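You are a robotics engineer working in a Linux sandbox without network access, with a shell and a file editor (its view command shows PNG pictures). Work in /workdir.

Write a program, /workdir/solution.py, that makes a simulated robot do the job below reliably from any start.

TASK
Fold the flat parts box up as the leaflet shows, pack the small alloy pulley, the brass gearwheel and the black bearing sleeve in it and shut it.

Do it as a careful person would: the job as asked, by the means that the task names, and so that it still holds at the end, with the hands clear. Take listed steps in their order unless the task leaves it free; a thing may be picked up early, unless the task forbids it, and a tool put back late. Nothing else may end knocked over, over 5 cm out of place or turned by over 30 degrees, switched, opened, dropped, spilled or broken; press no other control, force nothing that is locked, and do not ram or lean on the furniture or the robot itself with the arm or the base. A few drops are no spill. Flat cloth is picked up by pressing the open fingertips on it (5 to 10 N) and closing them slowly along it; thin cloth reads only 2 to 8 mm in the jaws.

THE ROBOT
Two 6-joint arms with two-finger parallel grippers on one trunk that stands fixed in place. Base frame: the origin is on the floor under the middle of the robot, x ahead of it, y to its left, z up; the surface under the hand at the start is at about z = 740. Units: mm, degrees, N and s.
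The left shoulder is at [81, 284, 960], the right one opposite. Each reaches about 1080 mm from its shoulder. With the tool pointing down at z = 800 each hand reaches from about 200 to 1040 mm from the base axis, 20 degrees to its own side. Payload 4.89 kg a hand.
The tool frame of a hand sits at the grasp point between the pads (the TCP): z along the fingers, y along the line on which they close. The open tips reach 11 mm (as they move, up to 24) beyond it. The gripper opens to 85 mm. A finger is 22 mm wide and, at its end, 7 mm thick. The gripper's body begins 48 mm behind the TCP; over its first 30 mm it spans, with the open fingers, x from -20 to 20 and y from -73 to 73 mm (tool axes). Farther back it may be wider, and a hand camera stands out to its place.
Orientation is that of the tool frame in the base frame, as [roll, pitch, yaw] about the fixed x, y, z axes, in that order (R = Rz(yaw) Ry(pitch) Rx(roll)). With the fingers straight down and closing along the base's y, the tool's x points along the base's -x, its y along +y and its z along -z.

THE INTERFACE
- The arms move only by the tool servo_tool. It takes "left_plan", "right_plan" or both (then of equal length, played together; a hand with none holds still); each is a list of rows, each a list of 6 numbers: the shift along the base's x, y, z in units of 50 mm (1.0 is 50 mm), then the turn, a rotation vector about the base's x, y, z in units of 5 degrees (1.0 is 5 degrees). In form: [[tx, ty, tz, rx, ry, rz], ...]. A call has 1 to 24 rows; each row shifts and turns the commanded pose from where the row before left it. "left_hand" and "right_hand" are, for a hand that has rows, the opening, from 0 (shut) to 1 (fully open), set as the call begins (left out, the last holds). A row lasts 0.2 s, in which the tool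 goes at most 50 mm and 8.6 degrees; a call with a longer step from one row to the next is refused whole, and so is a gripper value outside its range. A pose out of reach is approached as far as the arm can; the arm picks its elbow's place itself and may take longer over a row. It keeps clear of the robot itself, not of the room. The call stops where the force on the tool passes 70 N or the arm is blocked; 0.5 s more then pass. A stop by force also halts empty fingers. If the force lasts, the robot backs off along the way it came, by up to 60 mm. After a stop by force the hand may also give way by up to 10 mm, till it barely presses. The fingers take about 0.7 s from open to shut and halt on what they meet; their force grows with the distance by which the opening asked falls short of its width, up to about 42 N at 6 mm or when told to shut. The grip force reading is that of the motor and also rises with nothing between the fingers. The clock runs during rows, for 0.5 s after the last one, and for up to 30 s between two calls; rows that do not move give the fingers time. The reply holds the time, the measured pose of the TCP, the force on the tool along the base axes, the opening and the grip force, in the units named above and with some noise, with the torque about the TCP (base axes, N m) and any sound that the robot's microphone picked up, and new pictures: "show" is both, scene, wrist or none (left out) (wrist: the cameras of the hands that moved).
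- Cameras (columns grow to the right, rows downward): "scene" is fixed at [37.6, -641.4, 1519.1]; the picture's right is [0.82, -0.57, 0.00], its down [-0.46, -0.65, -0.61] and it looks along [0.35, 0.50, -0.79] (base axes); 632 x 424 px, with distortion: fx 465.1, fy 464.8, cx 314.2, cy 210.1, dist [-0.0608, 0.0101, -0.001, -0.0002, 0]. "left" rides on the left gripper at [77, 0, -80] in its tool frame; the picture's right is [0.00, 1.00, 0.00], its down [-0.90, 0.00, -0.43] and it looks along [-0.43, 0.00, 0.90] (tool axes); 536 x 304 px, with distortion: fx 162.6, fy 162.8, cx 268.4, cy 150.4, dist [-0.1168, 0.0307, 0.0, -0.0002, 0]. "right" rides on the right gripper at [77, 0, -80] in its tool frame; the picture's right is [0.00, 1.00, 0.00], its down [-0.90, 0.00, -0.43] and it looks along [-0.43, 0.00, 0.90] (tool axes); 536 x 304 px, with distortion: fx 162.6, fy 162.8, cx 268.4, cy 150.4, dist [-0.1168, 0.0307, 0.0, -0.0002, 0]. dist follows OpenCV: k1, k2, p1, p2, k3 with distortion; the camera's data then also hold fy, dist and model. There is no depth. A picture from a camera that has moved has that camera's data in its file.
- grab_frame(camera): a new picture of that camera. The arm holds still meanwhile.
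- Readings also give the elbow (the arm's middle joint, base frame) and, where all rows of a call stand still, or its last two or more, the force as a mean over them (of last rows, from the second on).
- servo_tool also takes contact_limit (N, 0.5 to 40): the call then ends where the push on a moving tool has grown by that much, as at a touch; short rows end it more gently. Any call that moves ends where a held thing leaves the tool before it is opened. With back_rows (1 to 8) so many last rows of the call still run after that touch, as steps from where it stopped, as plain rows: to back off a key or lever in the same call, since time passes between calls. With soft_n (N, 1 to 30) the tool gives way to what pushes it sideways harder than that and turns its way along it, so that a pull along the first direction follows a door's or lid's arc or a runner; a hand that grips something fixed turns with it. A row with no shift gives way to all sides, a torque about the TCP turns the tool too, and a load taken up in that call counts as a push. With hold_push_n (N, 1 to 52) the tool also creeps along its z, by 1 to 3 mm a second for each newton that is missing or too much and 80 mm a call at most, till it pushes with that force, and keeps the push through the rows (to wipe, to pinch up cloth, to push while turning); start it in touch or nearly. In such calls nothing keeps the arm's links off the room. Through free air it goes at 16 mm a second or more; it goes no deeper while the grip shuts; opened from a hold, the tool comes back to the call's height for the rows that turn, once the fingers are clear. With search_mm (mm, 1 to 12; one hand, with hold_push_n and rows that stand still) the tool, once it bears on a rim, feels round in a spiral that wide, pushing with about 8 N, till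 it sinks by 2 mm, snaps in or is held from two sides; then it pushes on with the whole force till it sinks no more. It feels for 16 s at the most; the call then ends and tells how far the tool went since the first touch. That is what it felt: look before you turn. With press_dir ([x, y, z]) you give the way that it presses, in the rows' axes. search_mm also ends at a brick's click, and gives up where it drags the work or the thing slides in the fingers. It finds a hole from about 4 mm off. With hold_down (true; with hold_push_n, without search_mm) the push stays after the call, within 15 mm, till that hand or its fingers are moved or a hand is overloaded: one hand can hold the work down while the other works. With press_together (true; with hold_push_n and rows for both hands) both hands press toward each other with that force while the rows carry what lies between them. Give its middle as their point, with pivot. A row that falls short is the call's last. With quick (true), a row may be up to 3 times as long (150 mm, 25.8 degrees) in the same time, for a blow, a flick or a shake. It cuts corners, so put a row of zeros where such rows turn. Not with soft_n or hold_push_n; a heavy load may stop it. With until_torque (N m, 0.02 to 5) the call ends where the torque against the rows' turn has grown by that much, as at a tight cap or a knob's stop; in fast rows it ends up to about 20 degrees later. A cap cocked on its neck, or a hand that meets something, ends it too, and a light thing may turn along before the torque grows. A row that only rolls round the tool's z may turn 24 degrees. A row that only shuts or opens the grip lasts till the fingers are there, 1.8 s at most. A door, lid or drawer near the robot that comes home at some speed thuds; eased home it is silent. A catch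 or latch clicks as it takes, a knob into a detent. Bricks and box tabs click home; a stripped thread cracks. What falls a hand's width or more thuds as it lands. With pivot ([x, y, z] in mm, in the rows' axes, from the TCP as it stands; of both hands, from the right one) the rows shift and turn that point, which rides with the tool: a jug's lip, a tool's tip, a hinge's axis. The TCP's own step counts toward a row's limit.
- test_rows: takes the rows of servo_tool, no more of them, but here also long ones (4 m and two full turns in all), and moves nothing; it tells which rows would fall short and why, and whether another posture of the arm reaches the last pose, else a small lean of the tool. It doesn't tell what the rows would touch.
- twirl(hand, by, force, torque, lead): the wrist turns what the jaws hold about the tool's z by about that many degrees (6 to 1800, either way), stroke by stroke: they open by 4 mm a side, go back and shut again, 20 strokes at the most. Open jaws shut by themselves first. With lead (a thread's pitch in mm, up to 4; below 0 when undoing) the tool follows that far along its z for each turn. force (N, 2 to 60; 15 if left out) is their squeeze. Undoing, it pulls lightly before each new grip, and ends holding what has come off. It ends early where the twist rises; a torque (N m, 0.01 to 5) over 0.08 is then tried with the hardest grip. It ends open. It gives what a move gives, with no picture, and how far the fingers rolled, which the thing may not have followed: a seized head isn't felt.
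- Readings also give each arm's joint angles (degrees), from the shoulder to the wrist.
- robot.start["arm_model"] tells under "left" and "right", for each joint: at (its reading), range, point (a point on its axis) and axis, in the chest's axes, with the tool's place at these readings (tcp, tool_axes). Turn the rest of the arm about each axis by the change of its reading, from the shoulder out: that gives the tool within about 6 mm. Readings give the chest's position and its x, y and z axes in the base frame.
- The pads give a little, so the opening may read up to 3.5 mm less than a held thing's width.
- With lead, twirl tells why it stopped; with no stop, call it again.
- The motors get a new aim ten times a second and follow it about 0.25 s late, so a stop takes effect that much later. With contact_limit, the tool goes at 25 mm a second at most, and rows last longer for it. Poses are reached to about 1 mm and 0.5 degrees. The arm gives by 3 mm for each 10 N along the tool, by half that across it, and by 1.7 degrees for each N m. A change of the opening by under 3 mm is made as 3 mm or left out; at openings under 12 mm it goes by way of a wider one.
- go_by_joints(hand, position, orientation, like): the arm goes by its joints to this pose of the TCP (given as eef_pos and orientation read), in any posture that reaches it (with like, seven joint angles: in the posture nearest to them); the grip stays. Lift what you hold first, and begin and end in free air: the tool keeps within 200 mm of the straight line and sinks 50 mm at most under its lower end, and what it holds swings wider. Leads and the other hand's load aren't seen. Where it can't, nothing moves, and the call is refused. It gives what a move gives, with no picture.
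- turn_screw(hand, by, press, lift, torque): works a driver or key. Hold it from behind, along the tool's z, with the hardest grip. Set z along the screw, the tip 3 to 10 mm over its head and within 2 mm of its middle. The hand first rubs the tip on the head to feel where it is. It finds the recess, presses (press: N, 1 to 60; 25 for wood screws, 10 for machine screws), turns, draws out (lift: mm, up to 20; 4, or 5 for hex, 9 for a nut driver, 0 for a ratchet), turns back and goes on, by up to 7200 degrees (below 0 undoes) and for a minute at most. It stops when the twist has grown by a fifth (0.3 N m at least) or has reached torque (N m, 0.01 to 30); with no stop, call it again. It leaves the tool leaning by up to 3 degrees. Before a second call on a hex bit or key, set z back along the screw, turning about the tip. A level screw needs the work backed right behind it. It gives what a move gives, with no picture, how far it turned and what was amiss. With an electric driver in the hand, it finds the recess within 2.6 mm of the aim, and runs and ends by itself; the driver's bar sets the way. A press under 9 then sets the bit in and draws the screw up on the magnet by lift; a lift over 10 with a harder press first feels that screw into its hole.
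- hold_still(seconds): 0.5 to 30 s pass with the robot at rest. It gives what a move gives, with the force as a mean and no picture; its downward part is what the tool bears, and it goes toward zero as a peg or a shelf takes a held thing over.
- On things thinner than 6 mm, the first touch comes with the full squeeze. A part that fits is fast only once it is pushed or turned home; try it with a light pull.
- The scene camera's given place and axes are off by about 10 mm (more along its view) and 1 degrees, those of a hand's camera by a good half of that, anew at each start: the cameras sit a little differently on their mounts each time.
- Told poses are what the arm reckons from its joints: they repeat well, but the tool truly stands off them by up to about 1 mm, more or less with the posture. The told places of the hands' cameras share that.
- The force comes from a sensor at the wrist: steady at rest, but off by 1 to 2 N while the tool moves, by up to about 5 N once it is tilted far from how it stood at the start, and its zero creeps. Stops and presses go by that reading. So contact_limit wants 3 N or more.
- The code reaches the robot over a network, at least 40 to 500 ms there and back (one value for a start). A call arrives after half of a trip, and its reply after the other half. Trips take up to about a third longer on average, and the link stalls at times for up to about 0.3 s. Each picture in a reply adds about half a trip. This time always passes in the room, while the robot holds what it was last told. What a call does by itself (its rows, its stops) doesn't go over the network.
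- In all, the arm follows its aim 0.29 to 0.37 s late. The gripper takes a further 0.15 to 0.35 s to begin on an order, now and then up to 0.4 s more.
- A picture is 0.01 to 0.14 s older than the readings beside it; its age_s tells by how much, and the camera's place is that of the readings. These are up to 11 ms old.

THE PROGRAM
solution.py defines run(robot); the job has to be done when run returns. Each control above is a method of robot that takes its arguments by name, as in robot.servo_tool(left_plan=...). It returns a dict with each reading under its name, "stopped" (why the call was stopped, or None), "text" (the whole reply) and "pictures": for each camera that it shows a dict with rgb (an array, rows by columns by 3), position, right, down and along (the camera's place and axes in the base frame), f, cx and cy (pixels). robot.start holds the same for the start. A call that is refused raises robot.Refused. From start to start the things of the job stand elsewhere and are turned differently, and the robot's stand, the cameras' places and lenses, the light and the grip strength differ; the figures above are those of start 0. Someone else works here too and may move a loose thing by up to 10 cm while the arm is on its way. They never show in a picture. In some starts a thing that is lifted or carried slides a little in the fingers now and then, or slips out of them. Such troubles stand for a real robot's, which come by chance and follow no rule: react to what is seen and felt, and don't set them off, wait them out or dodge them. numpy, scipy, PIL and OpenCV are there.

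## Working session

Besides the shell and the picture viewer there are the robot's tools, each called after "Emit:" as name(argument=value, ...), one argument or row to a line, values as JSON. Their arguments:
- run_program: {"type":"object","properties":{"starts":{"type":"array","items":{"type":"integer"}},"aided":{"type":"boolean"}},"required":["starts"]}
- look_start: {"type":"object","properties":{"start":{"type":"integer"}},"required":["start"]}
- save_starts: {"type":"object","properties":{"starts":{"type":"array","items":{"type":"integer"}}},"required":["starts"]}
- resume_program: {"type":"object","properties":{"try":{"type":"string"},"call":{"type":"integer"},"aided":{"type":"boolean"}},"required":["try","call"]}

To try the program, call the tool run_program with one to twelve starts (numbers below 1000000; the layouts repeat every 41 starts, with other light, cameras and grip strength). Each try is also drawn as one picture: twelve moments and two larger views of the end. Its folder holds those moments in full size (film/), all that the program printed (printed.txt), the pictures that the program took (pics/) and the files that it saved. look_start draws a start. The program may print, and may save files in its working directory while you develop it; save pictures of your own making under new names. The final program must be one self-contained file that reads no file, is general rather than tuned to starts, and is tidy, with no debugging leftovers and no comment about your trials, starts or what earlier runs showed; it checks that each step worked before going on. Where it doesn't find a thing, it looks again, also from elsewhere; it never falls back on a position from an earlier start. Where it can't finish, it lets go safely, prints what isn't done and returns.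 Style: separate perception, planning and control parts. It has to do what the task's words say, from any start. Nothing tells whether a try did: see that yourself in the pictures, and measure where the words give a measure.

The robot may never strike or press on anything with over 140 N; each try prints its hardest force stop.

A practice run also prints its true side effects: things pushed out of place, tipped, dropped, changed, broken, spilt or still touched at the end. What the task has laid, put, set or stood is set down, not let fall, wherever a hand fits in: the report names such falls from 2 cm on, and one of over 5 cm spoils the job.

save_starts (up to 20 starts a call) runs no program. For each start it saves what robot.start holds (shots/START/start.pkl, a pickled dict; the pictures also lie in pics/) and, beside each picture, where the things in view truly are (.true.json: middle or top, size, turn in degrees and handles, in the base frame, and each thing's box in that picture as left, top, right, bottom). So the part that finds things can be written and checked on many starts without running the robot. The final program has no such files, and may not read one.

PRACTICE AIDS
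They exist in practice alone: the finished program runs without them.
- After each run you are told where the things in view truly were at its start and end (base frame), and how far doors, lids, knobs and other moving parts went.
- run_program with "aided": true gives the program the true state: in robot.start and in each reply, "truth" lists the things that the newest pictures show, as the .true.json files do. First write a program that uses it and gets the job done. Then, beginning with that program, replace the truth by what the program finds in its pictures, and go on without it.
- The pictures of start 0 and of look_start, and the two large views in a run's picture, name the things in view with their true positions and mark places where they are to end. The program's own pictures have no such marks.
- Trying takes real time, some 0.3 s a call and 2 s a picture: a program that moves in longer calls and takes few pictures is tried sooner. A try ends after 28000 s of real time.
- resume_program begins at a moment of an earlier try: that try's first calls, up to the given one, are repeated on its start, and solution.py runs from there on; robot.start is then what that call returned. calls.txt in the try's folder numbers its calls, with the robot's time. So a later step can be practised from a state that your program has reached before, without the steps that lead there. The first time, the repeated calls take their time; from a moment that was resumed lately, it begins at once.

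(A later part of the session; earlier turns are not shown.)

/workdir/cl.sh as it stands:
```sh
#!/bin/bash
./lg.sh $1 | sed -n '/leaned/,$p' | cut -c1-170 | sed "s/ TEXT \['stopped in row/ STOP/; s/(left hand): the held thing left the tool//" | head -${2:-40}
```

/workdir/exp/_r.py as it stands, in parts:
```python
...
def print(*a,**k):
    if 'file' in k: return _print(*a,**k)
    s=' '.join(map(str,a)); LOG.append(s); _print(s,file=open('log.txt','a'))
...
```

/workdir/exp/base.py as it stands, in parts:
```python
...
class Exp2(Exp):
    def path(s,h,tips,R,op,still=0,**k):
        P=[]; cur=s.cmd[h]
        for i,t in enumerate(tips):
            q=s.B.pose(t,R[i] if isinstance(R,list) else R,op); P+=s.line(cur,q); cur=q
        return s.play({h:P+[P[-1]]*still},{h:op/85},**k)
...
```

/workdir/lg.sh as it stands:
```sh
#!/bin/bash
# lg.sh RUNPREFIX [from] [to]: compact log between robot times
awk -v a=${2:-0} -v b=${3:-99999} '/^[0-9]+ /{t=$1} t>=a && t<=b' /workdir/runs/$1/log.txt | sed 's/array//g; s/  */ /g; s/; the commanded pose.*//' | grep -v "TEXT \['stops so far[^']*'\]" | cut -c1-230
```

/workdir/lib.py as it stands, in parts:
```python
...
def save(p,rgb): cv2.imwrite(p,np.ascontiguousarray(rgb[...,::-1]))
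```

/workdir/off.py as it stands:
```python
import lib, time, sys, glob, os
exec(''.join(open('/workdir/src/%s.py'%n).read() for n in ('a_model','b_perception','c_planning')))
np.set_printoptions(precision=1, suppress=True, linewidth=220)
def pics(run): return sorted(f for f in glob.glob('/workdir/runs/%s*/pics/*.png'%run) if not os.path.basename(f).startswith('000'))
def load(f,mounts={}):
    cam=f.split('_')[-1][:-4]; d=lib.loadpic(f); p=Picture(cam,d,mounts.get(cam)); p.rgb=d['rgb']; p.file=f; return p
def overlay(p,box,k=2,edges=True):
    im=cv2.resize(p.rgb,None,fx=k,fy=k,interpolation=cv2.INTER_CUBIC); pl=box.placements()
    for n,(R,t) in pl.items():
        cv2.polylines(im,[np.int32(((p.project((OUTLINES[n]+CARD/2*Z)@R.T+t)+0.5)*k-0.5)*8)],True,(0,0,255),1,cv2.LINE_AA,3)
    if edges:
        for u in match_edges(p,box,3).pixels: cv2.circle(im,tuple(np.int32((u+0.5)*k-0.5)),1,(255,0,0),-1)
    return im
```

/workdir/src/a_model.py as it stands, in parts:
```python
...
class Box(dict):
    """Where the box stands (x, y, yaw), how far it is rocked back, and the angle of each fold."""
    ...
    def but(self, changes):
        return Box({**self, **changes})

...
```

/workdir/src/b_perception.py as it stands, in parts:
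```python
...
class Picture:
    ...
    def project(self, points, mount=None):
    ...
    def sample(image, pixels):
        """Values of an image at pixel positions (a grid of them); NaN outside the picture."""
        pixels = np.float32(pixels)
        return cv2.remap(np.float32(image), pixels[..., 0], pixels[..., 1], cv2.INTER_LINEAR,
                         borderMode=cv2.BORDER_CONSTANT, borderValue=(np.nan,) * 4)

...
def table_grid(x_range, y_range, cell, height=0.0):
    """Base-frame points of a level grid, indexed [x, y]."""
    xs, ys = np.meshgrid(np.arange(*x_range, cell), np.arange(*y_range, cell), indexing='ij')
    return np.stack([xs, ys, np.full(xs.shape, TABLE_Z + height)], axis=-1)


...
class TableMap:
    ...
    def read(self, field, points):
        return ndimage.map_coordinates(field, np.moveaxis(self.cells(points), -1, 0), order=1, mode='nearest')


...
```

Emit:
run_program(
  starts=[28,39,20,25,27,30,5,23],
  aided=true,
)

```text
start 28: the program ran to its end; ended at 392 s after 191 calls; force stops 0; side effects: none; picture: runs/071_start28/film.png
truly, at the start (base frame, mm): flat parts box middle [505.0, -62.0, 741.0], turned 171.0 degrees; small alloy pulley middle [410.0, 259.0, 748.0], turned -38.0 degrees; flat parts box inside top [505.0, -64.0, 743.0], turned 171.0 degrees; brass gearwheel middle [343.0, 171.0, 748.0], turned 18.0 degrees; black bearing sleeve middle [599.0, 264.0, 748.0], turned 160.0 degrees; flat parts box back wall middle [488.0, -174.0, 741.0], turned to -0.0 degrees (shut 90.0, open 0.0); flat parts box left back ear middle [605.0, -191.0, 741.0], turned to 0.0 degrees (shut 90.0, open 0.0); leaflet middle [777.0, -133.0, 873.0], turned -106.0 degrees; flat parts box left side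 middle [622.0, -80.0, 741.0], turned to 0.0 degrees (shut 90.0, open 0.0); flat parts box lid middle [472.0, -281.0, 741.0], turned to 0.0 degrees (shut 90.0, open 0.0); flat parts box left lid wing middle [578.0, -300.0, 741.0], turned to 0.0 degrees (shut 90.0, open 0.0); flat parts box right back ear middle [371.0, -156.0, 741.0], turned to 0.0 degrees (shut 90.0, open 0.0); flat parts box right side middle [388.0, -44.0, 741.0], turned to 0.0 degrees (shut 90.0, open 0.0); flat parts box right lid wing middle [365.0, -268.0, 741.0], turned to 0.0 degrees (shut 90.0, open 0.0); flat parts box front wall middle [522.0, 50.0, 741.0], turned to -0.0 degrees (shut 90.0, open 0.0); flat parts box left front ear middle [639.0, 32.0, 741.0], turned to -0.0 degrees (shut 90.0, open 0.0)
truly, at the end (base frame, mm): flat parts box middle [446.0, -251.0, 741.0], turned -176.0 degrees; small alloy pulley middle [410.0, 259.0, 748.0], turned -38.0 degrees; flat parts box inside top [446.0, -253.0, 743.0], turned -176.0 degrees; brass gearwheel middle [343.0, 171.0, 748.0], turned 18.0 degrees; black bearing sleeve middle [599.0, 264.0, 748.0], turned 160.0 degrees; flat parts box lid flap middle [470.0, -575.0, 742.0], turned to 0.0 degrees (shut 90.0, open 0.0); flat parts box lid middle [462.0, -472.0, 742.0], turned to -0.0 degrees (shut 90.0, open 0.0); flat parts box left lid wing middle [570.0, -467.0, 742.0], turned to 0.0 degrees (shut 90.0, open 0.0); flat parts box right lid wing middle [355.0, -483.0, 742.0], turned to 0.0 degrees (shut 90.0, open 0.0); flat parts box left back ear middle [563.0, -350.0, 768.0], turned to -35.9 degrees (shut 90.0, open 0.0); flat parts box back wall middle [454.0, -364.0, 742.0], turned to 0.0 degrees (shut 90.0, open 0.0); flat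 parts box right back ear middle [346.0, -367.0, 768.0], turned to -32.7 degrees (shut 90.0, open 0.0); flat parts box left side middle [537.0, -244.0, 768.0], turned to 89.0 degrees (shut 90.0, open 0.0)
truly, parts that move: flat parts box back wall turns from 90 (shut) to 0 (open) degrees: -0 at the start, -0 to 0.3 on the way, 0 at the end; flat parts box left back ear turns from 90 (shut) to 0 (open) degrees: 0 at the start, -68.3 to 0.1 on the way, -35.9 at the end; flat parts box left side turns from 90 (shut) to 0 (open) degrees: 0 at the start, 0 to 157.9 on the way, 89 at the end; flat parts box lid turns from 90 (shut) to 0 (open) degrees: 0 at the start, -0.3 to 0 on the way, -0 at the end; flat parts box left lid wing turns from 90 (shut) to 0 (open) degrees: 0 at the start, 0 to 0.1 on the way, 0 at the end; flat parts box right back ear turns from 90 (shut) to 0 (open) degrees: 0 at the start, -63.7 to 0.1 on the way, -32.7 at the end; flat parts box right side turns from 90 (shut) to 0 (open) degrees: 0 at the start, 0 to 156.4 on the way, 88.9 at the end; flat parts box right lid wing turns from 90 (shut) to 0 (open) degrees: 0 at the start, 0 to 0.1 on the way, 0 at the end
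380 look x=447.9 y=-251.2 yaw=4.2 agree 0.48 n 212 
      TRUE fw=90 iw=96 lbe=-36 lfe=90 ls=89 rbe=-33 rfe=90 rs=89 wt=83 @447,-252,4
Stopped: the box was lost from sight. Not done: folding the back ears in; folding the back wall up; folding the lid's wings and tuck; packing the pulley, the gearwheel and the sleeve; shutting the lid

start 39: the program ran to its end; ended at 795 s after 353 calls; force stops 0; side effects: none; picture: runs/071_start39/film.png
truly, at the start (base frame, mm): flat parts box middle [403.0, -144.0, 741.0], turned -173.0 degrees; small alloy pulley middle [353.0, 77.0, 748.0], turned 168.0 degrees; flat parts box inside top [404.0, -146.0, 743.0], turned -173.0 degrees; brass gearwheel middle [635.0, 19.0, 748.0], turned -135.0 degrees; black bearing sleeve middle [446.0, 127.0, 748.0], turned -9.0 degrees; leaflet middle [728.0, -277.0, 873.0], turned -105.0 degrees; flat parts box left front ear middle [507.0, -18.0, 741.0], turned to -0.0 degrees (shut 90.0, open 0.0); flat parts box left lid wing middle [538.0, -354.0, 741.0], turned to 0.0 degrees (shut 90.0, open 0.0); flat parts box inner wall middle [382.0, 27.0, 741.0], turned to -0.0 degrees (shut 90.0, open 0.0); flat parts box wall top middle [386.0, -2.0, 741.0], turned to -0.0 degrees (shut 90.0, open 0.0); flat parts box left back ear middle [534.0, -242.0, 741.0], turned to 0.0 degrees (shut 90.0, open 0.0); flat parts box front wall middle [390.0, -32.0, 741.0], turned to -0.0 degrees (shut 90.0, open 0.0); flat parts box left side middle [521.0, -130.0, 741.0], turned to 0.0 degrees (shut 90.0, open 0.0); flat parts box lid middle [430.0, -364.0, 741.0], turned to 0.0 degrees (shut 90.0, open 0.0); flat parts box lid flap middle [443.0, -467.0, 741.0], turned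 to 0.0 degrees (shut 90.0, open 0.0); flat parts box back wall middle [417.0, -257.0, 741.0], turned to -0.0 degrees (shut 90.0, open 0.0)
truly, at the end (base frame, mm): flat parts box middle [406.0, -288.0, 741.0], turned -176.0 degrees; small alloy pulley middle [370.0, -305.0, 751.0], turned 168.0 degrees; flat parts box inside top [406.0, -290.0, 743.0], turned -176.0 degrees; brass gearwheel middle [404.0, -254.0, 751.0], turned 135.0 degrees; black bearing sleeve middle [445.0, -300.0, 751.0], turned -10.0 degrees; flat parts box left back ear middle [475.0, -367.0, 768.0], turned to 89.6 degrees (shut 90.0, open 0.0); flat parts box back wall middle [413.0, -376.0, 768.0], turned to 87.6 degrees (shut 90.0, open 0.0); flat parts box right back ear middle [350.0, -376.0, 768.0], turned to 89.6 degrees (shut 90.0, open 0.0); flat parts box lid middle [407.0, -295.0, 795.0], turned to 91.9 degrees (shut 90.0, open 0.0); flat parts box left lid wing middle [491.0, -285.0, 775.0], turned to 95.7 degrees (shut 90.0, open 0.0); flat parts box left side middle [498.0, -281.0, 768.0], turned to 89.2 degrees (shut 90.0, open 0.0); leaflet middle [728.0, -277.0, 873.0], turned -105.0 degrees; flat parts box right lid wing middle [322.0, -298.0, 775.0], turned to 95.6 degrees (shut 90.0, open 0.0); flat parts box right side middle [315.0, -295.0, 768.0], turned to 89.2 degrees (shut 90.0, open 0.0)
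truly, parts that move: flat parts box left front ear turns from 90 (shut) to 0 (open) degrees: -0 at the start, -69.3 to 143.8 on the way, 89.6 at the end; flat parts box left lid wing turns from 90 (shut) to 0 (open) degrees: 0 at the start, 0 to 163.6 on the way, 95.7 at the end; flat parts box inner wall turns from 90 (shut) to 0 (open) degrees: -0 at the start, -0 to 128.5 on the way, 97.9 at the end; flat parts box wall top turns from 90 (shut) to 0 (open) degrees: -0 at the start, -0.3 to 86.3 on the way, 81.2 at the end; flat parts box left back ear turns from 90 (shut) to 0 (open) degrees: 0 at the start, -69.3 to 149.8 on the way, 89.6 at the end; flat parts box front wall turns from 90 (shut) to 0 (open) degrees: -0 at the start, -0.1 to 90.5 on the way, 89.5 at the end; flat parts box left side turns from 90 (shut) to 0 (open) degrees: 0 at the start, 0 to 158.1 on the way, 89.2 at the end; flat parts box lid turns from 90 (shut) to 0 (open) degrees: 0 at the start, -1.2 to 91.9 on the way, 91.9 at the end
785 look x=406.0 y=-288.4 yaw=4.2 agree 0.95 n 293 
      TRUE bw=88 fw=90 iw=98 lbe=90 lfe=90 llw=96 ls=89 lid=92 lf=88 rbe=90 rfe=90 rlw=96 rs=89 wt=81 @406,-288,4
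The box is folded, packed and shut.

start 20: the program ran to its end; ended at 810 s after 355 calls; force stops 0; side effects: none; picture: runs/071_start20/film.png
truly, at the start (base frame, mm): flat parts box middle [419.0, -178.0, 741.0], turned -170.0 degrees; small alloy pulley middle [357.0, 42.0, 748.0], turned -171.0 degrees; flat parts box inside top [419.0, -180.0, 743.0], turned -170.0 degrees; brass gearwheel middle [447.0, 124.0, 748.0], turned -168.0 degrees; black bearing sleeve middle [565.0, 145.0, 748.0], turned 105.0 degrees; leaflet middle [745.0, -273.0, 873.0], turned -88.0 degrees; flat parts box left back ear middle [554.0, -270.0, 741.0], turned to 0.0 degrees (shut 90.0, open 0.0); flat parts box left lid wing middle [562.0, -382.0, 741.0], turned to 0.0 degrees (shut 90.0, open 0.0); flat parts box left side middle [535.0, -159.0, 741.0], turned to 0.0 degrees (shut 90.0, open 0.0); flat parts box back wall middle [438.0, -290.0, 741.0], turned to -0.0 degrees (shut 90.0, open 0.0); flat parts box lid middle [456.0, -396.0, 741.0], turned to 0.0 degrees (shut 90.0, open 0.0); flat parts box left front ear middle [517.0, -48.0, 741.0], turned to -0.0 degrees (shut 90.0, open 0.0); flat parts box inner wall middle [390.0, -8.0, 741.0], turned to -0.0 degrees (shut 90.0, open 0.0); flat parts box lid flap middle [473.0, -498.0, 741.0], turned to 0.0 degrees (shut 90.0, open 0.0); flat parts box wall top middle [395.0, -37.0, 741.0], turned to -0.0 degrees (shut 90.0, open 0.0); flat parts box right lid wing middle [350.0, -418.0, 741.0], turned to 0.0 degrees (shut 90.0, open 0.0)
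truly, at the end (base frame, mm): flat parts box middle [439.0, -252.0, 741.0], turned -173.0 degrees; small alloy pulley middle [434.0, -217.0, 751.0], turned 100.0 degrees; flat parts box inside top [439.0, -254.0, 743.0], turned -173.0 degrees; brass gearwheel middle [402.0, -271.0, 751.0], turned -169.0 degrees; black bearing sleeve middle [477.0, -261.0, 751.0], turned 105.0 degrees; flat parts box back wall middle [450.0, -339.0, 768.0], turned to 87.6 degrees (shut 90.0, open 0.0); flat parts box left back ear middle [512.0, -327.0, 768.0], turned to 89.5 degrees (shut 90.0, open 0.0); flat parts box right back ear middle [388.0, -343.0, 768.0], turned to 89.5 degrees (shut 90.0, open 0.0); flat parts box lid middle [440.0, -259.0, 795.0], turned to 91.8 degrees (shut 90.0, open 0.0); flat parts box left lid wing middle [524.0, -244.0, 775.0], turned to 95.0 degrees (shut 90.0, open 0.0); flat parts box left side middle [530.0, -240.0, 768.0], turned to 89.2 degrees (shut 90.0, open 0.0); leaflet middle [745.0, -273.0, 873.0], turned -88.0 degrees; flat parts box right lid wing middle [355.0, -266.0, 775.0], turned to 95.8 degrees (shut 90.0, open 0.0); flat parts box right side middle [348.0, -264.0, 768.0], turned to 89.2 degrees (shut 90.0, open 0.0)
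truly, parts that move: flat parts box left back ear turns from 90 (shut) to 0 (open) degrees: 0 at the start, -68 to 150.9 on the way, 89.5 at the end; flat parts box left lid wing turns from 90 (shut) to 0 (open) degrees: 0 at the start, 0 to 162.5 on the way, 95 at the end; flat parts box left side turns from 90 (shut) to 0 (open) degrees: 0 at the start, 0 to 157.8 on the way, 89.2 at the end; flat parts box back wall turns from 90 (shut) to 0 (open) degrees: -0 at the start, -0 to 90.5 on the way, 87.6 at the end; flat parts box lid turns from 90 (shut) to 0 (open) degrees: 0 at the start, -1.1 to 91.8 on the way, 91.8 at the end; flat parts box left front ear turns from 90 (shut) to 0 (open) degrees: -0 at the start, -68.1 to 143.1 on the way, 89.6 at the end; flat parts box inner wall turns from 90 (shut) to 0 (open) degrees: -0 at the start, -0 to 129.2 on the way, 96.2 at the end; flat parts box lid flap turns from 90 (shut) to 0 (open) degrees: 0 at the start, -0.1 to 117.8 on the way, 87.9 at the end
800 look x=438.2 y=-251.8 yaw=6.9 agree 0.87 n 264 
      TRUE bw=88 fw=90 iw=96 lbe=90 lfe=90 llw=95 ls=89 lid=92 lf=88 rbe=90 rfe=90 rlw=96 rs=89 wt=83 @439,-252,7
The box is folded, packed and shut.

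start 25: the program ran to its end; ended at 791 s after 351 calls; force stops 0; side effects: none; picture: runs/071_start25/film.png
truly, at the start (base frame, mm): flat parts box middle [446.0, -81.0, 741.0], turned 158.0 degrees; small alloy pulley middle [403.0, 155.0, 748.0], turned -120.0 degrees; flat parts box inside top [445.0, -82.0, 743.0], turned 158.0 degrees; brass gearwheel middle [636.0, 72.0, 748.0], turned -30.0 degrees; black bearing sleeve middle [591.0, 183.0, 748.0], turned 175.0 degrees; leaflet middle [787.0, -119.0, 873.0], turned -92.0 degrees; flat parts box left side middle [556.0, -124.0, 741.0], turned to 0.0 degrees (shut 90.0, open 0.0); flat parts box left back ear middle [514.0, -229.0, 741.0], turned to 0.0 degrees (shut 90.0, open 0.0); flat parts box back wall middle [404.0, -186.0, 741.0], turned to -0.0 degrees (shut 90.0, open 0.0); flat parts box left front ear middle [597.0, -19.0, 741.0], turned to -0.0 degrees (shut 90.0, open 0.0); flat parts box left lid wing middle [463.0, -329.0, 741.0], turned to 0.0 degrees (shut 90.0, open 0.0); flat parts box front wall middle [487.0, 25.0, 741.0], turned to -0.0 degrees (shut 90.0, open 0.0); flat parts box lid middle [364.0, -286.0, 741.0], turned to 0.0 degrees (shut 90.0, open 0.0); flat parts box inner wall middle [509.0, 80.0, 741.0], turned to -0.0 degrees (shut 90.0, open 0.0); flat parts box wall top middle [498.0, 53.0, 741.0], turned to -0.0 degrees (shut 90.0, open 0.0); flat parts box right side middle [336.0, -37.0, 741.0], turned to 0.0 degrees (shut 90.0, open 0.0)
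truly, at the end (base frame, mm): flat parts box middle [440.0, -256.0, 741.0], turned -174.0 degrees; small alloy pulley middle [404.0, -274.0, 751.0], turned -120.0 degrees; flat parts box inside top [441.0, -258.0, 743.0], turned -174.0 degrees; brass gearwheel middle [480.0, -267.0, 751.0], turned -30.0 degrees; black bearing sleeve middle [438.0, -219.0, 751.0], turned 85.0 degrees; flat parts box back wall middle [449.0, -343.0, 768.0], turned to 87.6 degrees (shut 90.0, open 0.0); flat parts box left back ear middle [511.0, -333.0, 768.0], turned to 89.6 degrees (shut 90.0, open 0.0); flat parts box right back ear middle [386.0, -345.0, 768.0], turned to 89.6 degrees (shut 90.0, open 0.0); flat parts box lid middle [441.0, -263.0, 795.0], turned to 92.0 degrees (shut 90.0, open 0.0); flat parts box left lid wing middle [525.0, -251.0, 774.0], turned to 95.8 degrees (shut 90.0, open 0.0); flat parts box left side middle [532.0, -247.0, 768.0], turned to 89.3 degrees (shut 90.0, open 0.0); flat parts box right lid wing middle [356.0, -268.0, 775.0], turned to 95.9 degrees (shut 90.0, open 0.0); flat parts box right side middle [349.0, -265.0, 768.0], turned to 89.3 degrees (shut 90.0, open 0.0)
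truly, parts that move: flat parts box left side turns from 90 (shut) to 0 (open) degrees: 0 at the start, 0 to 157.7 on the way, 89.3 at the end; flat parts box left back ear turns from 90 (shut) to 0 (open) degrees: 0 at the start, -68 to 153.4 on the way, 89.6 at the end; flat parts box back wall turns from 90 (shut) to 0 (open) degrees: -0 at the start, -0 to 90.5 on the way, 87.6 at the end; flat parts box left front ear turns from 90 (shut) to 0 (open) degrees: -0 at the start, -68.1 to 144 on the way, 89.6 at the end; flat parts box left lid wing turns from 90 (shut) to 0 (open) degrees: 0 at the start, 0 to 163.7 on the way, 95.8 at the end; flat parts box front wall turns from 90 (shut) to 0 (open) degrees: -0 at the start, -0.1 to 90.5 on the way, 89.5 at the end; flat parts box lid turns from 90 (shut) to 0 (open) degrees: 0 at the start, -1.2 to 92 on the way, 92 at the end; flat parts box inner wall turns from 90 (shut) to 0 (open) degrees: -0 at the start, -0 to 130.2 on the way, 97.5 at the end
780 look x=440.0 y=-255.6 yaw=5.7 agree 0.97 n 309 
      TRUE bw=88 fw=90 iw=98 lbe=90 lfe=90 llw=96 ls=89 lid=92 lf=88 rbe=90 rfe=90 rlw=96 rs=89 wt=82 @440,-256,6
The box is folded, packed and shut.

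start 27: the program ran to its end; ended at 822 s after 356 calls; force stops 0; side effects: none; picture: runs/071_start27/film.png
truly, at the start (base frame, mm): flat parts box middle [436.0, -1.0, 741.0], turned 149.0 degrees; small alloy pulley middle [410.0, 308.0, 748.0], turned -45.0 degrees; flat parts box inside top [435.0, -2.0, 743.0], turned 149.0 degrees; brass gearwheel middle [362.0, 196.0, 748.0], turned -24.0 degrees; black bearing sleeve middle [585.0, 197.0, 748.0], turned -137.0 degrees; leaflet middle [779.0, -86.0, 873.0], turned -81.0 degrees; flat parts box left side middle [537.0, -62.0, 741.0], turned to 0.0 degrees (shut 90.0, open 0.0); flat parts box left back ear middle [479.0, -158.0, 741.0], turned to 0.0 degrees (shut 90.0, open 0.0); flat parts box left front ear middle [595.0, 34.0, 741.0], turned to -0.0 degrees (shut 90.0, open 0.0); flat parts box inner wall middle [525.0, 147.0, 741.0], turned to -0.0 degrees (shut 90.0, open 0.0); flat parts box back wall middle [377.0, -98.0, 741.0], turned to 0.0 degrees (shut 90.0, open 0.0); flat parts box left lid wing middle [412.0, -249.0, 741.0], turned to 0.0 degrees (shut 90.0, open 0.0); flat parts box wall top middle [510.0, 122.0, 741.0], turned to -0.0 degrees (shut 90.0, open 0.0); flat parts box front wall middle [494.0, 96.0, 741.0], turned to -0.0 degrees (shut 90.0, open 0.0); flat parts box right front ear middle [393.0, 156.0, 741.0], turned to -0.0 degrees (shut 90.0, open 0.0); flat parts box lid middle [321.0, -190.0, 741.0], turned to 0.0 degrees (shut 90.0, open 0.0)
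truly, at the end (base frame, mm): flat parts box middle [442.0, -258.0, 741.0], turned -174.0 degrees; small alloy pulley middle [405.0, -276.0, 751.0], turned -45.0 degrees; flat parts box inside top [442.0, -259.0, 743.0], turned -174.0 degrees; brass gearwheel middle [482.0, -268.0, 751.0], turned -24.0 degrees; black bearing sleeve middle [439.0, -222.0, 751.0], turned 133.0 degrees; flat parts box back wall middle [451.0, -345.0, 768.0], turned to 87.6 degrees (shut 90.0, open 0.0); flat parts box left back ear middle [513.0, -334.0, 768.0], turned to 89.5 degrees (shut 90.0, open 0.0); flat parts box right back ear middle [388.0, -347.0, 768.0], turned to 89.4 degrees (shut 90.0, open 0.0); flat parts box lid middle [443.0, -265.0, 795.0], turned to 91.9 degrees (shut 90.0, open 0.0); flat parts box left lid wing middle [527.0, -253.0, 775.0], turned to 95.5 degrees (shut 90.0, open 0.0); flat parts box left side middle [534.0, -248.0, 768.0], turned to 89.2 degrees (shut 90.0, open 0.0); flat parts box right lid wing middle [358.0, -270.0, 775.0], turned to 96.5 degrees (shut 90.0, open 0.0); flat parts box right side middle [351.0, -267.0, 768.0], turned to 89.2 degrees (shut 90.0, open 0.0)
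truly, parts that move: flat parts box left side turns from 90 (shut) to 0 (open) degrees: 0 at the start, 0 to 158 on the way, 89.2 at the end; flat parts box left back ear turns from 90 (shut) to 0 (open) degrees: 0 at the start, -68.7 to 153.7 on the way, 89.5 at the end; flat parts box left front ear turns from 90 (shut) to 0 (open) degrees: -0 at the start, -68.7 to 145 on the way, 89.6 at the end; flat parts box inner wall turns from 90 (shut) to 0 (open) degrees: -0 at the start, -0 to 128.2 on the way, 95 at the end; flat parts box back wall turns from 90 (shut) to 0 (open) degrees: 0 at the start, 0 to 90.5 on the way, 87.6 at the end; flat parts box left lid wing turns from 90 (shut) to 0 (open) degrees: 0 at the start, -0.3 to 163.1 on the way, 95.5 at the end; flat parts box wall top turns from 90 (shut) to 0 (open) degrees: -0 at the start, -0.4 to 88.9 on the way, 84.1 at the end; flat parts box front wall turns from 90 (shut) to 0 (open) degrees: -0 at the start, -0.1 to 90.5 on the way, 89.5 at the end
812 look x=442.1 y=-257.8 yaw=5.8 agree 0.98 n 313 
      TRUE bw=88 fw=90 iw=95 lbe=90 lfe=90 llw=96 ls=89 lid=92 lf=88 rbe=89 rfe=90 rlw=96 rs=89 wt=84 @442,-258,6
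The box is folded, packed and shut.

start 30: the program ran to its end; ended at 804 s after 368 calls; force stops 0; side effects: none; picture: runs/071_start30/film.png
truly, at the start (base frame, mm): flat parts box middle [486.0, -181.0, 741.0], turned 150.0 degrees; small alloy pulley middle [314.0, 32.0, 748.0], turned 111.0 degrees; flat parts box inside top [485.0, -182.0, 743.0], turned 150.0 degrees; brass gearwheel middle [408.0, 166.0, 748.0], turned -95.0 degrees; black bearing sleeve middle [576.0, 88.0, 748.0], turned -31.0 degrees; leaflet middle [776.0, -232.0, 873.0], turned -85.0 degrees; flat parts box left side middle [588.0, -239.0, 741.0], turned to 0.0 degrees (shut 90.0, open 0.0); flat parts box left back ear middle [532.0, -337.0, 741.0], turned to 0.0 degrees (shut 90.0, open 0.0); flat parts box left front ear middle [644.0, -142.0, 741.0], turned to -0.0 degrees (shut 90.0, open 0.0); flat parts box left lid wing middle [468.0, -429.0, 741.0], turned to 0.0 degrees (shut 90.0, open 0.0); flat parts box back wall middle [430.0, -279.0, 741.0], turned to -0.0 degrees (shut 90.0, open 0.0); flat parts box front wall middle [542.0, -83.0, 741.0], turned to -0.0 degrees (shut 90.0, open 0.0); flat parts box wall top middle [557.0, -57.0, 741.0], turned to -0.0 degrees (shut 90.0, open 0.0); flat parts box lid middle [376.0, -373.0, 741.0], turned to 0.0 degrees (shut 90.0, open 0.0); flat parts box inner wall middle [571.0, -31.0, 741.0], turned to -0.0 degrees (shut 90.0, open 0.0); flat parts box right side middle [383.0, -122.0, 741.0], turned to 0.0 degrees (shut 90.0, open 0.0)
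truly, at the end (base frame, mm): flat parts box middle [445.0, -258.0, 741.0], turned -175.0 degrees; small alloy pulley middle [483.0, -271.0, 751.0], turned 111.0 degrees; flat parts box inside top [445.0, -260.0, 743.0], turned -175.0 degrees; brass gearwheel middle [407.0, -277.0, 751.0], turned -95.0 degrees; black bearing sleeve middle [443.0, -222.0, 751.0], turned -120.0 degrees; flat parts box back wall middle [453.0, -346.0, 768.0], turned to 87.6 degrees (shut 90.0, open 0.0); flat parts box left back ear middle [515.0, -336.0, 768.0], turned to 89.5 degrees (shut 90.0, open 0.0); flat parts box right back ear middle [390.0, -347.0, 768.0], turned to 89.5 degrees (shut 90.0, open 0.0); flat parts box lid middle [446.0, -265.0, 795.0], turned to 91.7 degrees (shut 90.0, open 0.0); flat parts box left lid wing middle [530.0, -254.0, 775.0], turned to 95.5 degrees (shut 90.0, open 0.0); flat parts box left side middle [537.0, -250.0, 768.0], turned to 89.2 degrees (shut 90.0, open 0.0); flat parts box right lid wing middle [361.0, -269.0, 775.0], turned to 96.0 degrees (shut 90.0, open 0.0); flat parts box right side middle [354.0, -266.0, 768.0], turned to 89.2 degrees (shut 90.0, open 0.0)
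truly, parts that move: flat parts box left side turns from 90 (shut) to 0 (open) degrees: 0 at the start, 0 to 157.8 on the way, 89.2 at the end; flat parts box left back ear turns from 90 (shut) to 0 (open) degrees: 0 at the start, -68 to 150.2 on the way, 89.5 at the end; flat parts box left front ear turns from 90 (shut) to 0 (open) degrees: -0 at the start, -68.1 to 143.6 on the way, 89.6 at the end; flat parts box left lid wing turns from 90 (shut) to 0 (open) degrees: 0 at the start, 0 to 163.5 on the way, 95.5 at the end; flat parts box back wall turns from 90 (shut) to 0 (open) degrees: -0 at the start, -0 to 90.5 on the way, 87.6 at the end; flat parts box front wall turns from 90 (shut) to 0 (open) degrees: -0 at the start, -0.1 to 90.5 on the way, 89.5 at the end; flat parts box wall top turns from 90 (shut) to 0 (open) degrees: -0 at the start, -0.4 to 88.1 on the way, 83 at the end; flat parts box lid turns from 90 (shut) to 0 (open) degrees: 0 at the start, -1.2 to 91.7 on the way, 91.7 at the end
794 look x=444.8 y=-258.0 yaw=5.0 agree 0.96 n 297 
      TRUE bw=88 fw=90 iw=96 lbe=90 lfe=90 llw=96 ls=89 lid=92 lf=88 rbe=90 rfe=90 rlw=96 rs=89 wt=83 @445,-258,5
The box is folded, packed and shut.

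start 5: the program ran to its end; ended at 816 s after 364 calls; force stops 0; side effects: none; picture: runs/071_start5/film.png
truly, at the start (base frame, mm): flat parts box middle [471.0, -59.0, 741.0], turned 157.0 degrees; small alloy pulley middle [374.0, 250.0, 748.0], turned -16.0 degrees; flat parts box inside top [470.0, -61.0, 743.0], turned 157.0 degrees; brass gearwheel middle [625.0, 236.0, 748.0], turned 33.0 degrees; black bearing sleeve middle [331.0, 327.0, 748.0], turned 119.0 degrees; leaflet middle [753.0, -118.0, 873.0], turned -94.0 degrees; flat parts box left side middle [580.0, -106.0, 741.0], turned to 0.0 degrees (shut 90.0, open 0.0); flat parts box left front ear middle [624.0, -3.0, 741.0], turned to -0.0 degrees (shut 90.0, open 0.0); flat parts box front wall middle [516.0, 45.0, 741.0], turned to -0.0 degrees (shut 90.0, open 0.0); flat parts box wall top middle [528.0, 72.0, 741.0], turned to -0.0 degrees (shut 90.0, open 0.0); flat parts box left back ear middle [535.0, -209.0, 741.0], turned to 0.0 degrees (shut 90.0, open 0.0); flat parts box inner wall middle [540.0, 99.0, 741.0], turned to -0.0 degrees (shut 90.0, open 0.0); flat parts box back wall middle [426.0, -163.0, 741.0], turned to -0.0 degrees (shut 90.0, open 0.0); flat parts box right side middle [363.0, -12.0, 741.0], turned to 0.0 degrees (shut 90.0, open 0.0); flat parts box right front ear middle [408.0, 91.0, 741.0], turned to -0.0 degrees (shut 90.0, open 0.0); flat parts box right back ear middle [318.0, -115.0, 741.0], turned to 0.0 degrees (shut 90.0, open 0.0)
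truly, at the end (base frame, mm): flat parts box middle [443.0, -258.0, 741.0], turned -174.0 degrees; small alloy pulley middle [406.0, -276.0, 751.0], turned -16.0 degrees; flat parts box inside top [443.0, -260.0, 743.0], turned -174.0 degrees; brass gearwheel middle [483.0, -268.0, 751.0], turned 33.0 degrees; black bearing sleeve middle [441.0, -229.0, 751.0], turned 28.0 degrees; flat parts box back wall middle [451.0, -345.0, 768.0], turned to 87.6 degrees (shut 90.0, open 0.0); flat parts box left back ear middle [513.0, -335.0, 768.0], turned to 89.5 degrees (shut 90.0, open 0.0); flat parts box right back ear middle [389.0, -347.0, 768.0], turned to 89.5 degrees (shut 90.0, open 0.0); flat parts box lid middle [443.0, -265.0, 795.0], turned to 91.8 degrees (shut 90.0, open 0.0); flat parts box left lid wing middle [527.0, -253.0, 775.0], turned to 95.8 degrees (shut 90.0, open 0.0); flat parts box left side middle [534.0, -249.0, 768.0], turned to 89.2 degrees (shut 90.0, open 0.0); flat parts box right lid wing middle [359.0, -270.0, 775.0], turned to 96.3 degrees (shut 90.0, open 0.0); flat parts box right side middle [351.0, -267.0, 768.0], turned to 89.2 degrees (shut 90.0, open 0.0)
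truly, parts that move: flat parts box left side turns from 90 (shut) to 0 (open) degrees: 0 at the start, 0 to 157.8 on the way, 89.2 at the end; flat parts box left front ear turns from 90 (shut) to 0 (open) degrees: -0 at the start, -68.2 to 142.7 on the way, 89.6 at the end; flat parts box front wall turns from 90 (shut) to 0 (open) degrees: -0 at the start, -0.1 to 90.5 on the way, 89.6 at the end; flat parts box wall top turns from 90 (shut) to 0 (open) degrees: -0 at the start, -0.2 to 82.3 on the way, 77.1 at the end; flat parts box left back ear turns from 90 (shut) to 0 (open) degrees: 0 at the start, -68.1 to 153.3 on the way, 89.5 at the end; flat parts box inner wall turns from 90 (shut) to 0 (open) degrees: -0 at the start, -0 to 132.1 on the way, 102 at the end; flat parts box back wall turns from 90 (shut) to 0 (open) degrees: -0 at the start, -0 to 90.5 on the way, 87.6 at the end; flat parts box right side turns from 90 (shut) to 0 (open) degrees: 0 at the start, 0 to 157.6 on the way, 89.2 at the end
805 look x=443.0 y=-256.5 yaw=5.8 agree 0.93 n 299 
      TRUE bw=88 fw=90 iw=102 lbe=90 lfe=90 llw=96 ls=89 lid=92 lf=88 rbe=90 rfe=90 rlw=96 rs=89 wt=77 @443,-258,6
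The box is folded, packed and shut.

start 23: the program ran to its end; ended at 805 s after 357 calls; force stops 0; side effects: none; picture: runs/071_start23/film.png
truly, at the start (base frame, mm): flat parts box middle [434.0, -30.0, 741.0], turned 179.0 degrees; small alloy pulley middle [324.0, 362.0, 748.0], turned 27.0 degrees; flat parts box inside top [434.0, -32.0, 743.0], turned 179.0 degrees; brass gearwheel middle [421.0, 272.0, 748.0], turned 174.0 degrees; black bearing sleeve middle [408.0, 379.0, 748.0], turned 15.0 degrees; flat parts box left side middle [552.0, -31.0, 741.0], turned to 0.0 degrees (shut 90.0, open 0.0); leaflet middle [762.0, 42.0, 873.0], turned -71.0 degrees; flat parts box left front ear middle [553.0, 81.0, 741.0], turned to -0.0 degrees (shut 90.0, open 0.0); flat parts box left back ear middle [551.0, -144.0, 741.0], turned to 0.0 degrees (shut 90.0, open 0.0); flat parts box front wall middle [435.0, 83.0, 741.0], turned to -0.0 degrees (shut 90.0, open 0.0); flat parts box back wall middle [433.0, -143.0, 741.0], turned to -0.0 degrees (shut 90.0, open 0.0); flat parts box wall top middle [435.0, 113.0, 741.0], turned to -0.0 degrees (shut 90.0, open 0.0); flat parts box inner wall middle [435.0, 142.0, 741.0], turned to -0.0 degrees (shut 90.0, open 0.0); flat parts box left lid wing middle [539.0, -256.0, 741.0], turned to 0.0 degrees (shut 90.0, open 0.0); flat parts box right side middle [316.0, -29.0, 741.0], turned to 0.0 degrees (shut 90.0, open 0.0); flat parts box lid middle [432.0, -251.0, 741.0], turned to 0.0 degrees (shut 90.0, open 0.0)
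truly, at the end (base frame, mm): flat parts box middle [438.0, -241.0, 741.0], turned -173.0 degrees; small alloy pulley middle [401.0, -259.0, 751.0], turned 26.0 degrees; flat parts box inside top [439.0, -243.0, 743.0], turned -173.0 degrees; brass gearwheel middle [435.0, -207.0, 751.0], turned 177.0 degrees; black bearing sleeve middle [476.0, -251.0, 751.0], turned 16.0 degrees; flat parts box back wall middle [448.0, -328.0, 768.0], turned to 87.6 degrees (shut 90.0, open 0.0); flat parts box left back ear middle [510.0, -317.0, 768.0], turned to 89.6 degrees (shut 90.0, open 0.0); flat parts box right back ear middle [386.0, -331.0, 768.0], turned to 89.6 degrees (shut 90.0, open 0.0); flat parts box lid middle [439.0, -248.0, 796.0], turned to 91.5 degrees (shut 90.0, open 0.0); flat parts box left lid wing middle [523.0, -235.0, 775.0], turned to 95.3 degrees (shut 90.0, open 0.0); flat parts box left side middle [530.0, -231.0, 768.0], turned to 89.2 degrees (shut 90.0, open 0.0)
truly, parts that move: flat parts box left side turns from 90 (shut) to 0 (open) degrees: 0 at the start, 0 to 158.1 on the way, 89.2 at the end; flat parts box left front ear turns from 90 (shut) to 0 (open) degrees: -0 at the start, -69 to 145 on the way, 89.6 at the end; flat parts box left back ear turns from 90 (shut) to 0 (open) degrees: 0 at the start, -69 to 151.8 on the way, 89.6 at the end; flat parts box front wall turns from 90 (shut) to 0 (open) degrees: -0 at the start, -0.1 to 90.5 on the way, 89.6 at the end; flat parts box back wall turns from 90 (shut) to 0 (open) degrees: -0 at the start, -0 to 90.5 on the way, 87.6 at the end; flat parts box wall top turns from 90 (shut) to 0 (open) degrees: -0 at the start, -0.4 to 84.6 on the way, 79.3 at the end; flat parts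 box inner wall turns from 90 (shut) to 0 (open) degrees: -0 at the start, -0 to 128.9 on the way, 99.8 at the end; flat parts box left lid wing turns from 90 (shut) to 0 (open) degrees: 0 at the start, 0 to 162.9 on the way, 95.3 at the end
795 look x=437.0 y=-240.2 yaw=6.7 agree 0.91 n 286 
      TRUE bw=88 fw=90 iw=100 lbe=90 lfe=90 llw=95 ls=89 lid=92 lf=88 rbe=90 rfe=90 rlw=96 rs=89 wt=79 @438,-241,7
The box is folded, packed and shut.
```

```bash
cd /workdir
for s in 5 23 27; do echo "# $s"; ./cl.sh 071_start$s 16 | grep -v "^ STOP" | sed '/look/,$d' | cut -c1-90; done; ./lg.sh 071_start28 | grep "look\|survey" | sed 's/.*agree/agree/' | cut -c1-18 | tr '\n' ' '; cat > /tmp/o5.py <<'E'
exec(open('/workdir/off.py').read())
def marks(run):
    return {r['step']:r for r in map(eval,open(glob.glob('/workdir/runs/%s*/marks.txt'%run)[0]))}
run='071_start28'; m=marks(run)['fold_front']; mounts={k:np.array(v) for k,v in m['mounts'].items()}
ims=[]
for f in pics(run)[-2:]:
    p=load(f,mounts); box=Box(m['box']).but({'x':447.9,'y':-251.2,'yaw':4.2}); print(p.table_green)
    g=np.uint8(np.clip((p.green-p.table_green)*1200+170,0,255)*p.lit); g=cv2.resize(np.dstack([g]*3),None,fx=2,fy=2)
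    ims.append(np.hstack([overlay(p,box)[:460,200:900],g[:460,200:900]]))
lib.save('/workdir/v/m.png',np.vstack(ims))
E
python3 /tmp/o5.py
```

```text
# 5
360 leaned l tip [-8.9 81.8 31.9] F [ 0.3 -7. 0.5] op 13.3
368 pinched l tip [-8.7 83.8 23.9] F [-2.1 4. 15.5] op 9.2
370 lever l tip [-8.7 83.8 23.8] F [-6.2 10.9 28.6] op 9.2 1.4
372 lever l tip [-8.7 83.7 23.8] F [-6.3 9.6 34.5] op 9.2 2.0
373 lever l tip [-8.7 83.7 23.9] F [-8.4 11.7 35.6] op 9.2 2.7
375 lever l tip [-8.7 83.7 23.9] F [-4.2 9. 31.5] op 9.2 3.1
 TEXT ['heard: click, click']
376 lever l tip [-9.7 83.7 24.6] F [-5.4 9.5 35.4] op 10.0 3.0
381 eased l tip [-9.9 83.9 24.7] F [ 7. -2.2 -0.9] op 9.5
# 23
301 leaned l tip [-8.5 82.2 31.9] F [ 0.4 -2.5 1.9] op 11.9
310 pinched l tip [-8.8 82.5 23.9] F [-5.4 2.8 13.5] op 9.3
311 lever l tip [-8.7 82.4 23.9] F [-7.1 6.5 28.7] op 9.3 1.8
313 lever l tip [-8.7 82.4 23.9] F [-7.1 7.6 32.4] op 9.3 2.5
315 lever l tip [-8.7 82.4 23.9] F [-6.9 8.6 35.9] op 9.3 2.7
316 lever l tip [-8.7 82.4 23.9] F [-6.4 6.7 33. ] op 9.3 3.3
 TEXT ['heard: click, click']
318 lever l tip [-9.1 82.4 24. ] F [-5. 5.8 32.3] op 9.6 3.4
323 eased l tip [-9.1 82.6 24.1] F [ 6.6 -4.7 0.4] op 9.6
# 27
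361 leaned l tip [-9.2 82.1 31.6] F [ 1.3 -5.1 1.2] op 11.7
370 pinched l tip [-9.1 82.5 23.5] F [-3.9 2.6 12.4] op 9.3
372 lever l tip [-9.1 82.5 23.5] F [-8.3 6.8 25.7] op 9.3 1.0
373 lever l tip [-9.1 82.5 23.5] F [-9.1 11.1 34.8] op 9.3 1.8
375 lever l tip [-9. 82.4 23.4] F [-6.1 9.1 32. ] op 9.3 2.1
377 lever l tip [-9.1 82.5 23.4] F [-8.5 7.9 34.9] op 9.3 3.3
378 lever l tip [-9.4 82.5 23.5] F [-5.8 8.4 33.1] op 9.6 3.6
 TEXT ['heard: click, click']
380 lever l tip [-9.9 82.7 23.9] F [-3.7 3.5 33.7] op 9.6 3.8
385 eased l tip [-11.1 83.4 24.1] F [ 6. -5.2 -3.4] op 9.6
agree 0.45 n 1098  agree 0.58 n 95  agree 0.65 n 1153  agree 0.53 n 93  agree 0.53 n 1035  agree 0.72 n 119  agree 0.76 n 133  agree 0.72 n 126  agree 0.83 n 139  agree 0.84 n 137  agree 0.88 n 124  agree 0.49 n 106  agree 0.48 n 212  0.050911854952573776
0.04836886748671532
```

View /workdir/v/m.png

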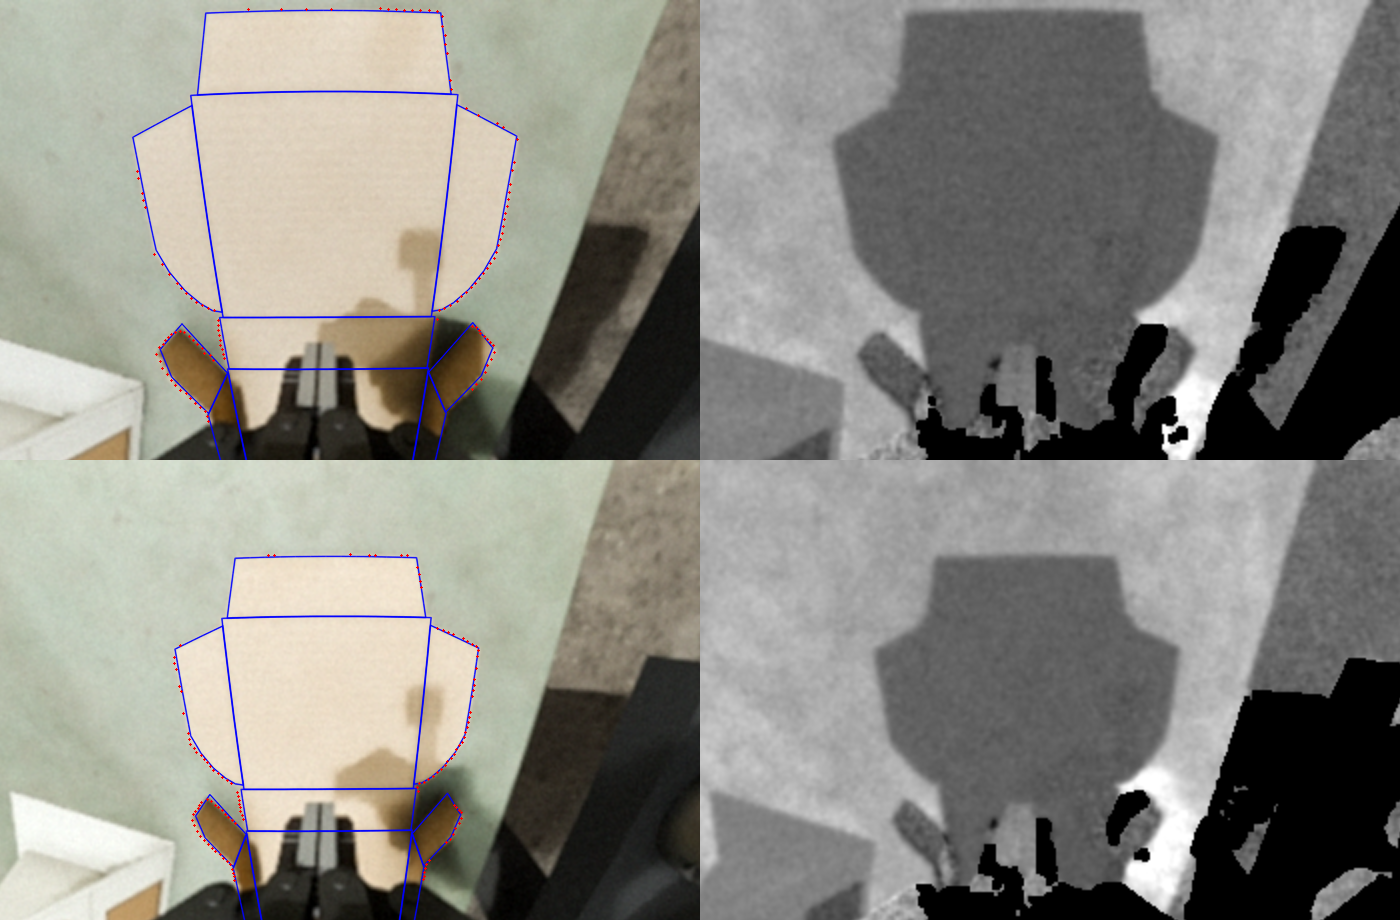

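```bash
cd /workdir && cat > /tmp/o6.py <<'E'
exec(open('/workdir/off.py').read())
def marks(run):
    return {r['step']:r for r in map(eval,open(glob.glob('/workdir/runs/%s*/marks.txt'%run)[0]))}
def est(p):
    px=p.project(table_grid((250,800),(-750,550),8))
    g,r,l=(p.sample(np.where(p.lit,im,np.nan),px).ravel() for im in (p.green,p.red,p.light))
    ok=np.isfinite(g); g,r,l=g[ok],r[ok],l[ok]
    t=g>p.table_green-0.02
    c=(g<p.table_green-0.025)&(r>np.median(r[t])+0.06)
    return (p.table_green-np.median(g[c]) if c.sum()>30 else np.nan), np.exp(np.median(l[t]))-6
for d in sorted(glob.glob('/workdir/runs/06[58]*')+glob.glob('/workdir/runs/071*')):
    run=os.path.basename(d)
    try: ms=marks(run); m=ms['lay_out_blank']
    except Exception: continue
    mounts={k:np.array(v) for k,v in m['mounts'].items()}
    out=[]
    for cam in ('left','right'):
        e=np.array([est(load(f,mounts)) for f in [f for f in pics(run) if cam in f][::3]])
        out.append('%s contrast %.3f..%.3f..%.3f bright %.0f..%.0f'%(cam[0],*np.nanpercentile(e[:,0],[0,50,100]),e[:,1].min(),e[:,1].max()))
    print(run,*out)
E
python3 /tmp/o6.py
```

```text
065_start32 l contrast 0.060..0.079..0.089 bright 135..156 r contrast 0.045..0.073..0.082 bright 138..159
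065_start38 l contrast 0.065..0.088..0.092 bright 127..160 r contrast 0.079..0.083..0.089 bright 131..159
065_start39 l contrast 0.085..0.088..0.091 bright 136..165 r contrast 0.080..0.082..0.087 bright 138..157
065_start6 l contrast 0.072..0.081..0.085 bright 131..157 r contrast 0.076..0.079..0.084 bright 138..150
068_start18 l contrast 0.090..0.099..0.102 bright 109..139 r contrast 0.092..0.097..0.108 bright 105..129
068_start19 l contrast 0.065..0.080..0.083 bright 132..159 r contrast 0.061..0.072..0.078 bright 153..189
068_start22 l contrast 0.047..0.067..0.076 bright 132..176 r contrast 0.057..0.061..0.069 bright 154..174
068_start26 l contrast 0.081..0.088..0.095 bright 122..139 r contrast 0.083..0.085..0.089 bright 130..141
068_start35 l contrast 0.085..0.091..0.098 bright 124..147 r contrast 0.083..0.089..0.094 bright 129..155
068_start39 l contrast 0.085..0.088..0.091 bright 136..164 r contrast 0.080..0.082..0.087 bright 138..157
068_start40 l contrast 0.077..0.082..0.085 bright 136..148 r contrast 0.079..0.082..0.082 bright 126..137
068_start6 l contrast 0.071..0.080..0.086 bright 134..149 r contrast 0.076..0.080..0.084 bright 129..150
068_start9 l contrast 0.091..0.098..0.101 bright 111..139 r contrast 0.090..0.102..0.107 bright 107..136
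071_start20 l contrast 0.070..0.081..0.086 bright 130..151 r contrast 0.077..0.080..0.083 bright 123..138
071_start23 l contrast 0.065..0.084..0.090 bright 103..117 r contrast 0.082..0.084..0.087 bright 129..148
071_start25 l contrast 0.084..0.088..0.094 bright 132..152 r contrast 0.086..0.090..0.093 bright 126..144
071_start27 l contrast 0.078..0.089..0.098 bright 136..168 r contrast 0.079..0.083..0.094 bright 130..145
071_start28 l contrast 0.062..0.068..0.073 bright 143..173 r contrast 0.051..0.063..0.067 bright 119..182
071_start30 l contrast 0.077..0.083..0.084 bright 116..144 r contrast 0.077..0.078..0.083 bright 125..140
071_start39 l contrast 0.075..0.085..0.091 bright 136..165 r contrast 0.079..0.082..0.087 bright 138..159
071_start5 l contrast 0.089..0.091..0.107 bright 116..136 r contrast 0.085..0.087..0.096 bright 135..160
```

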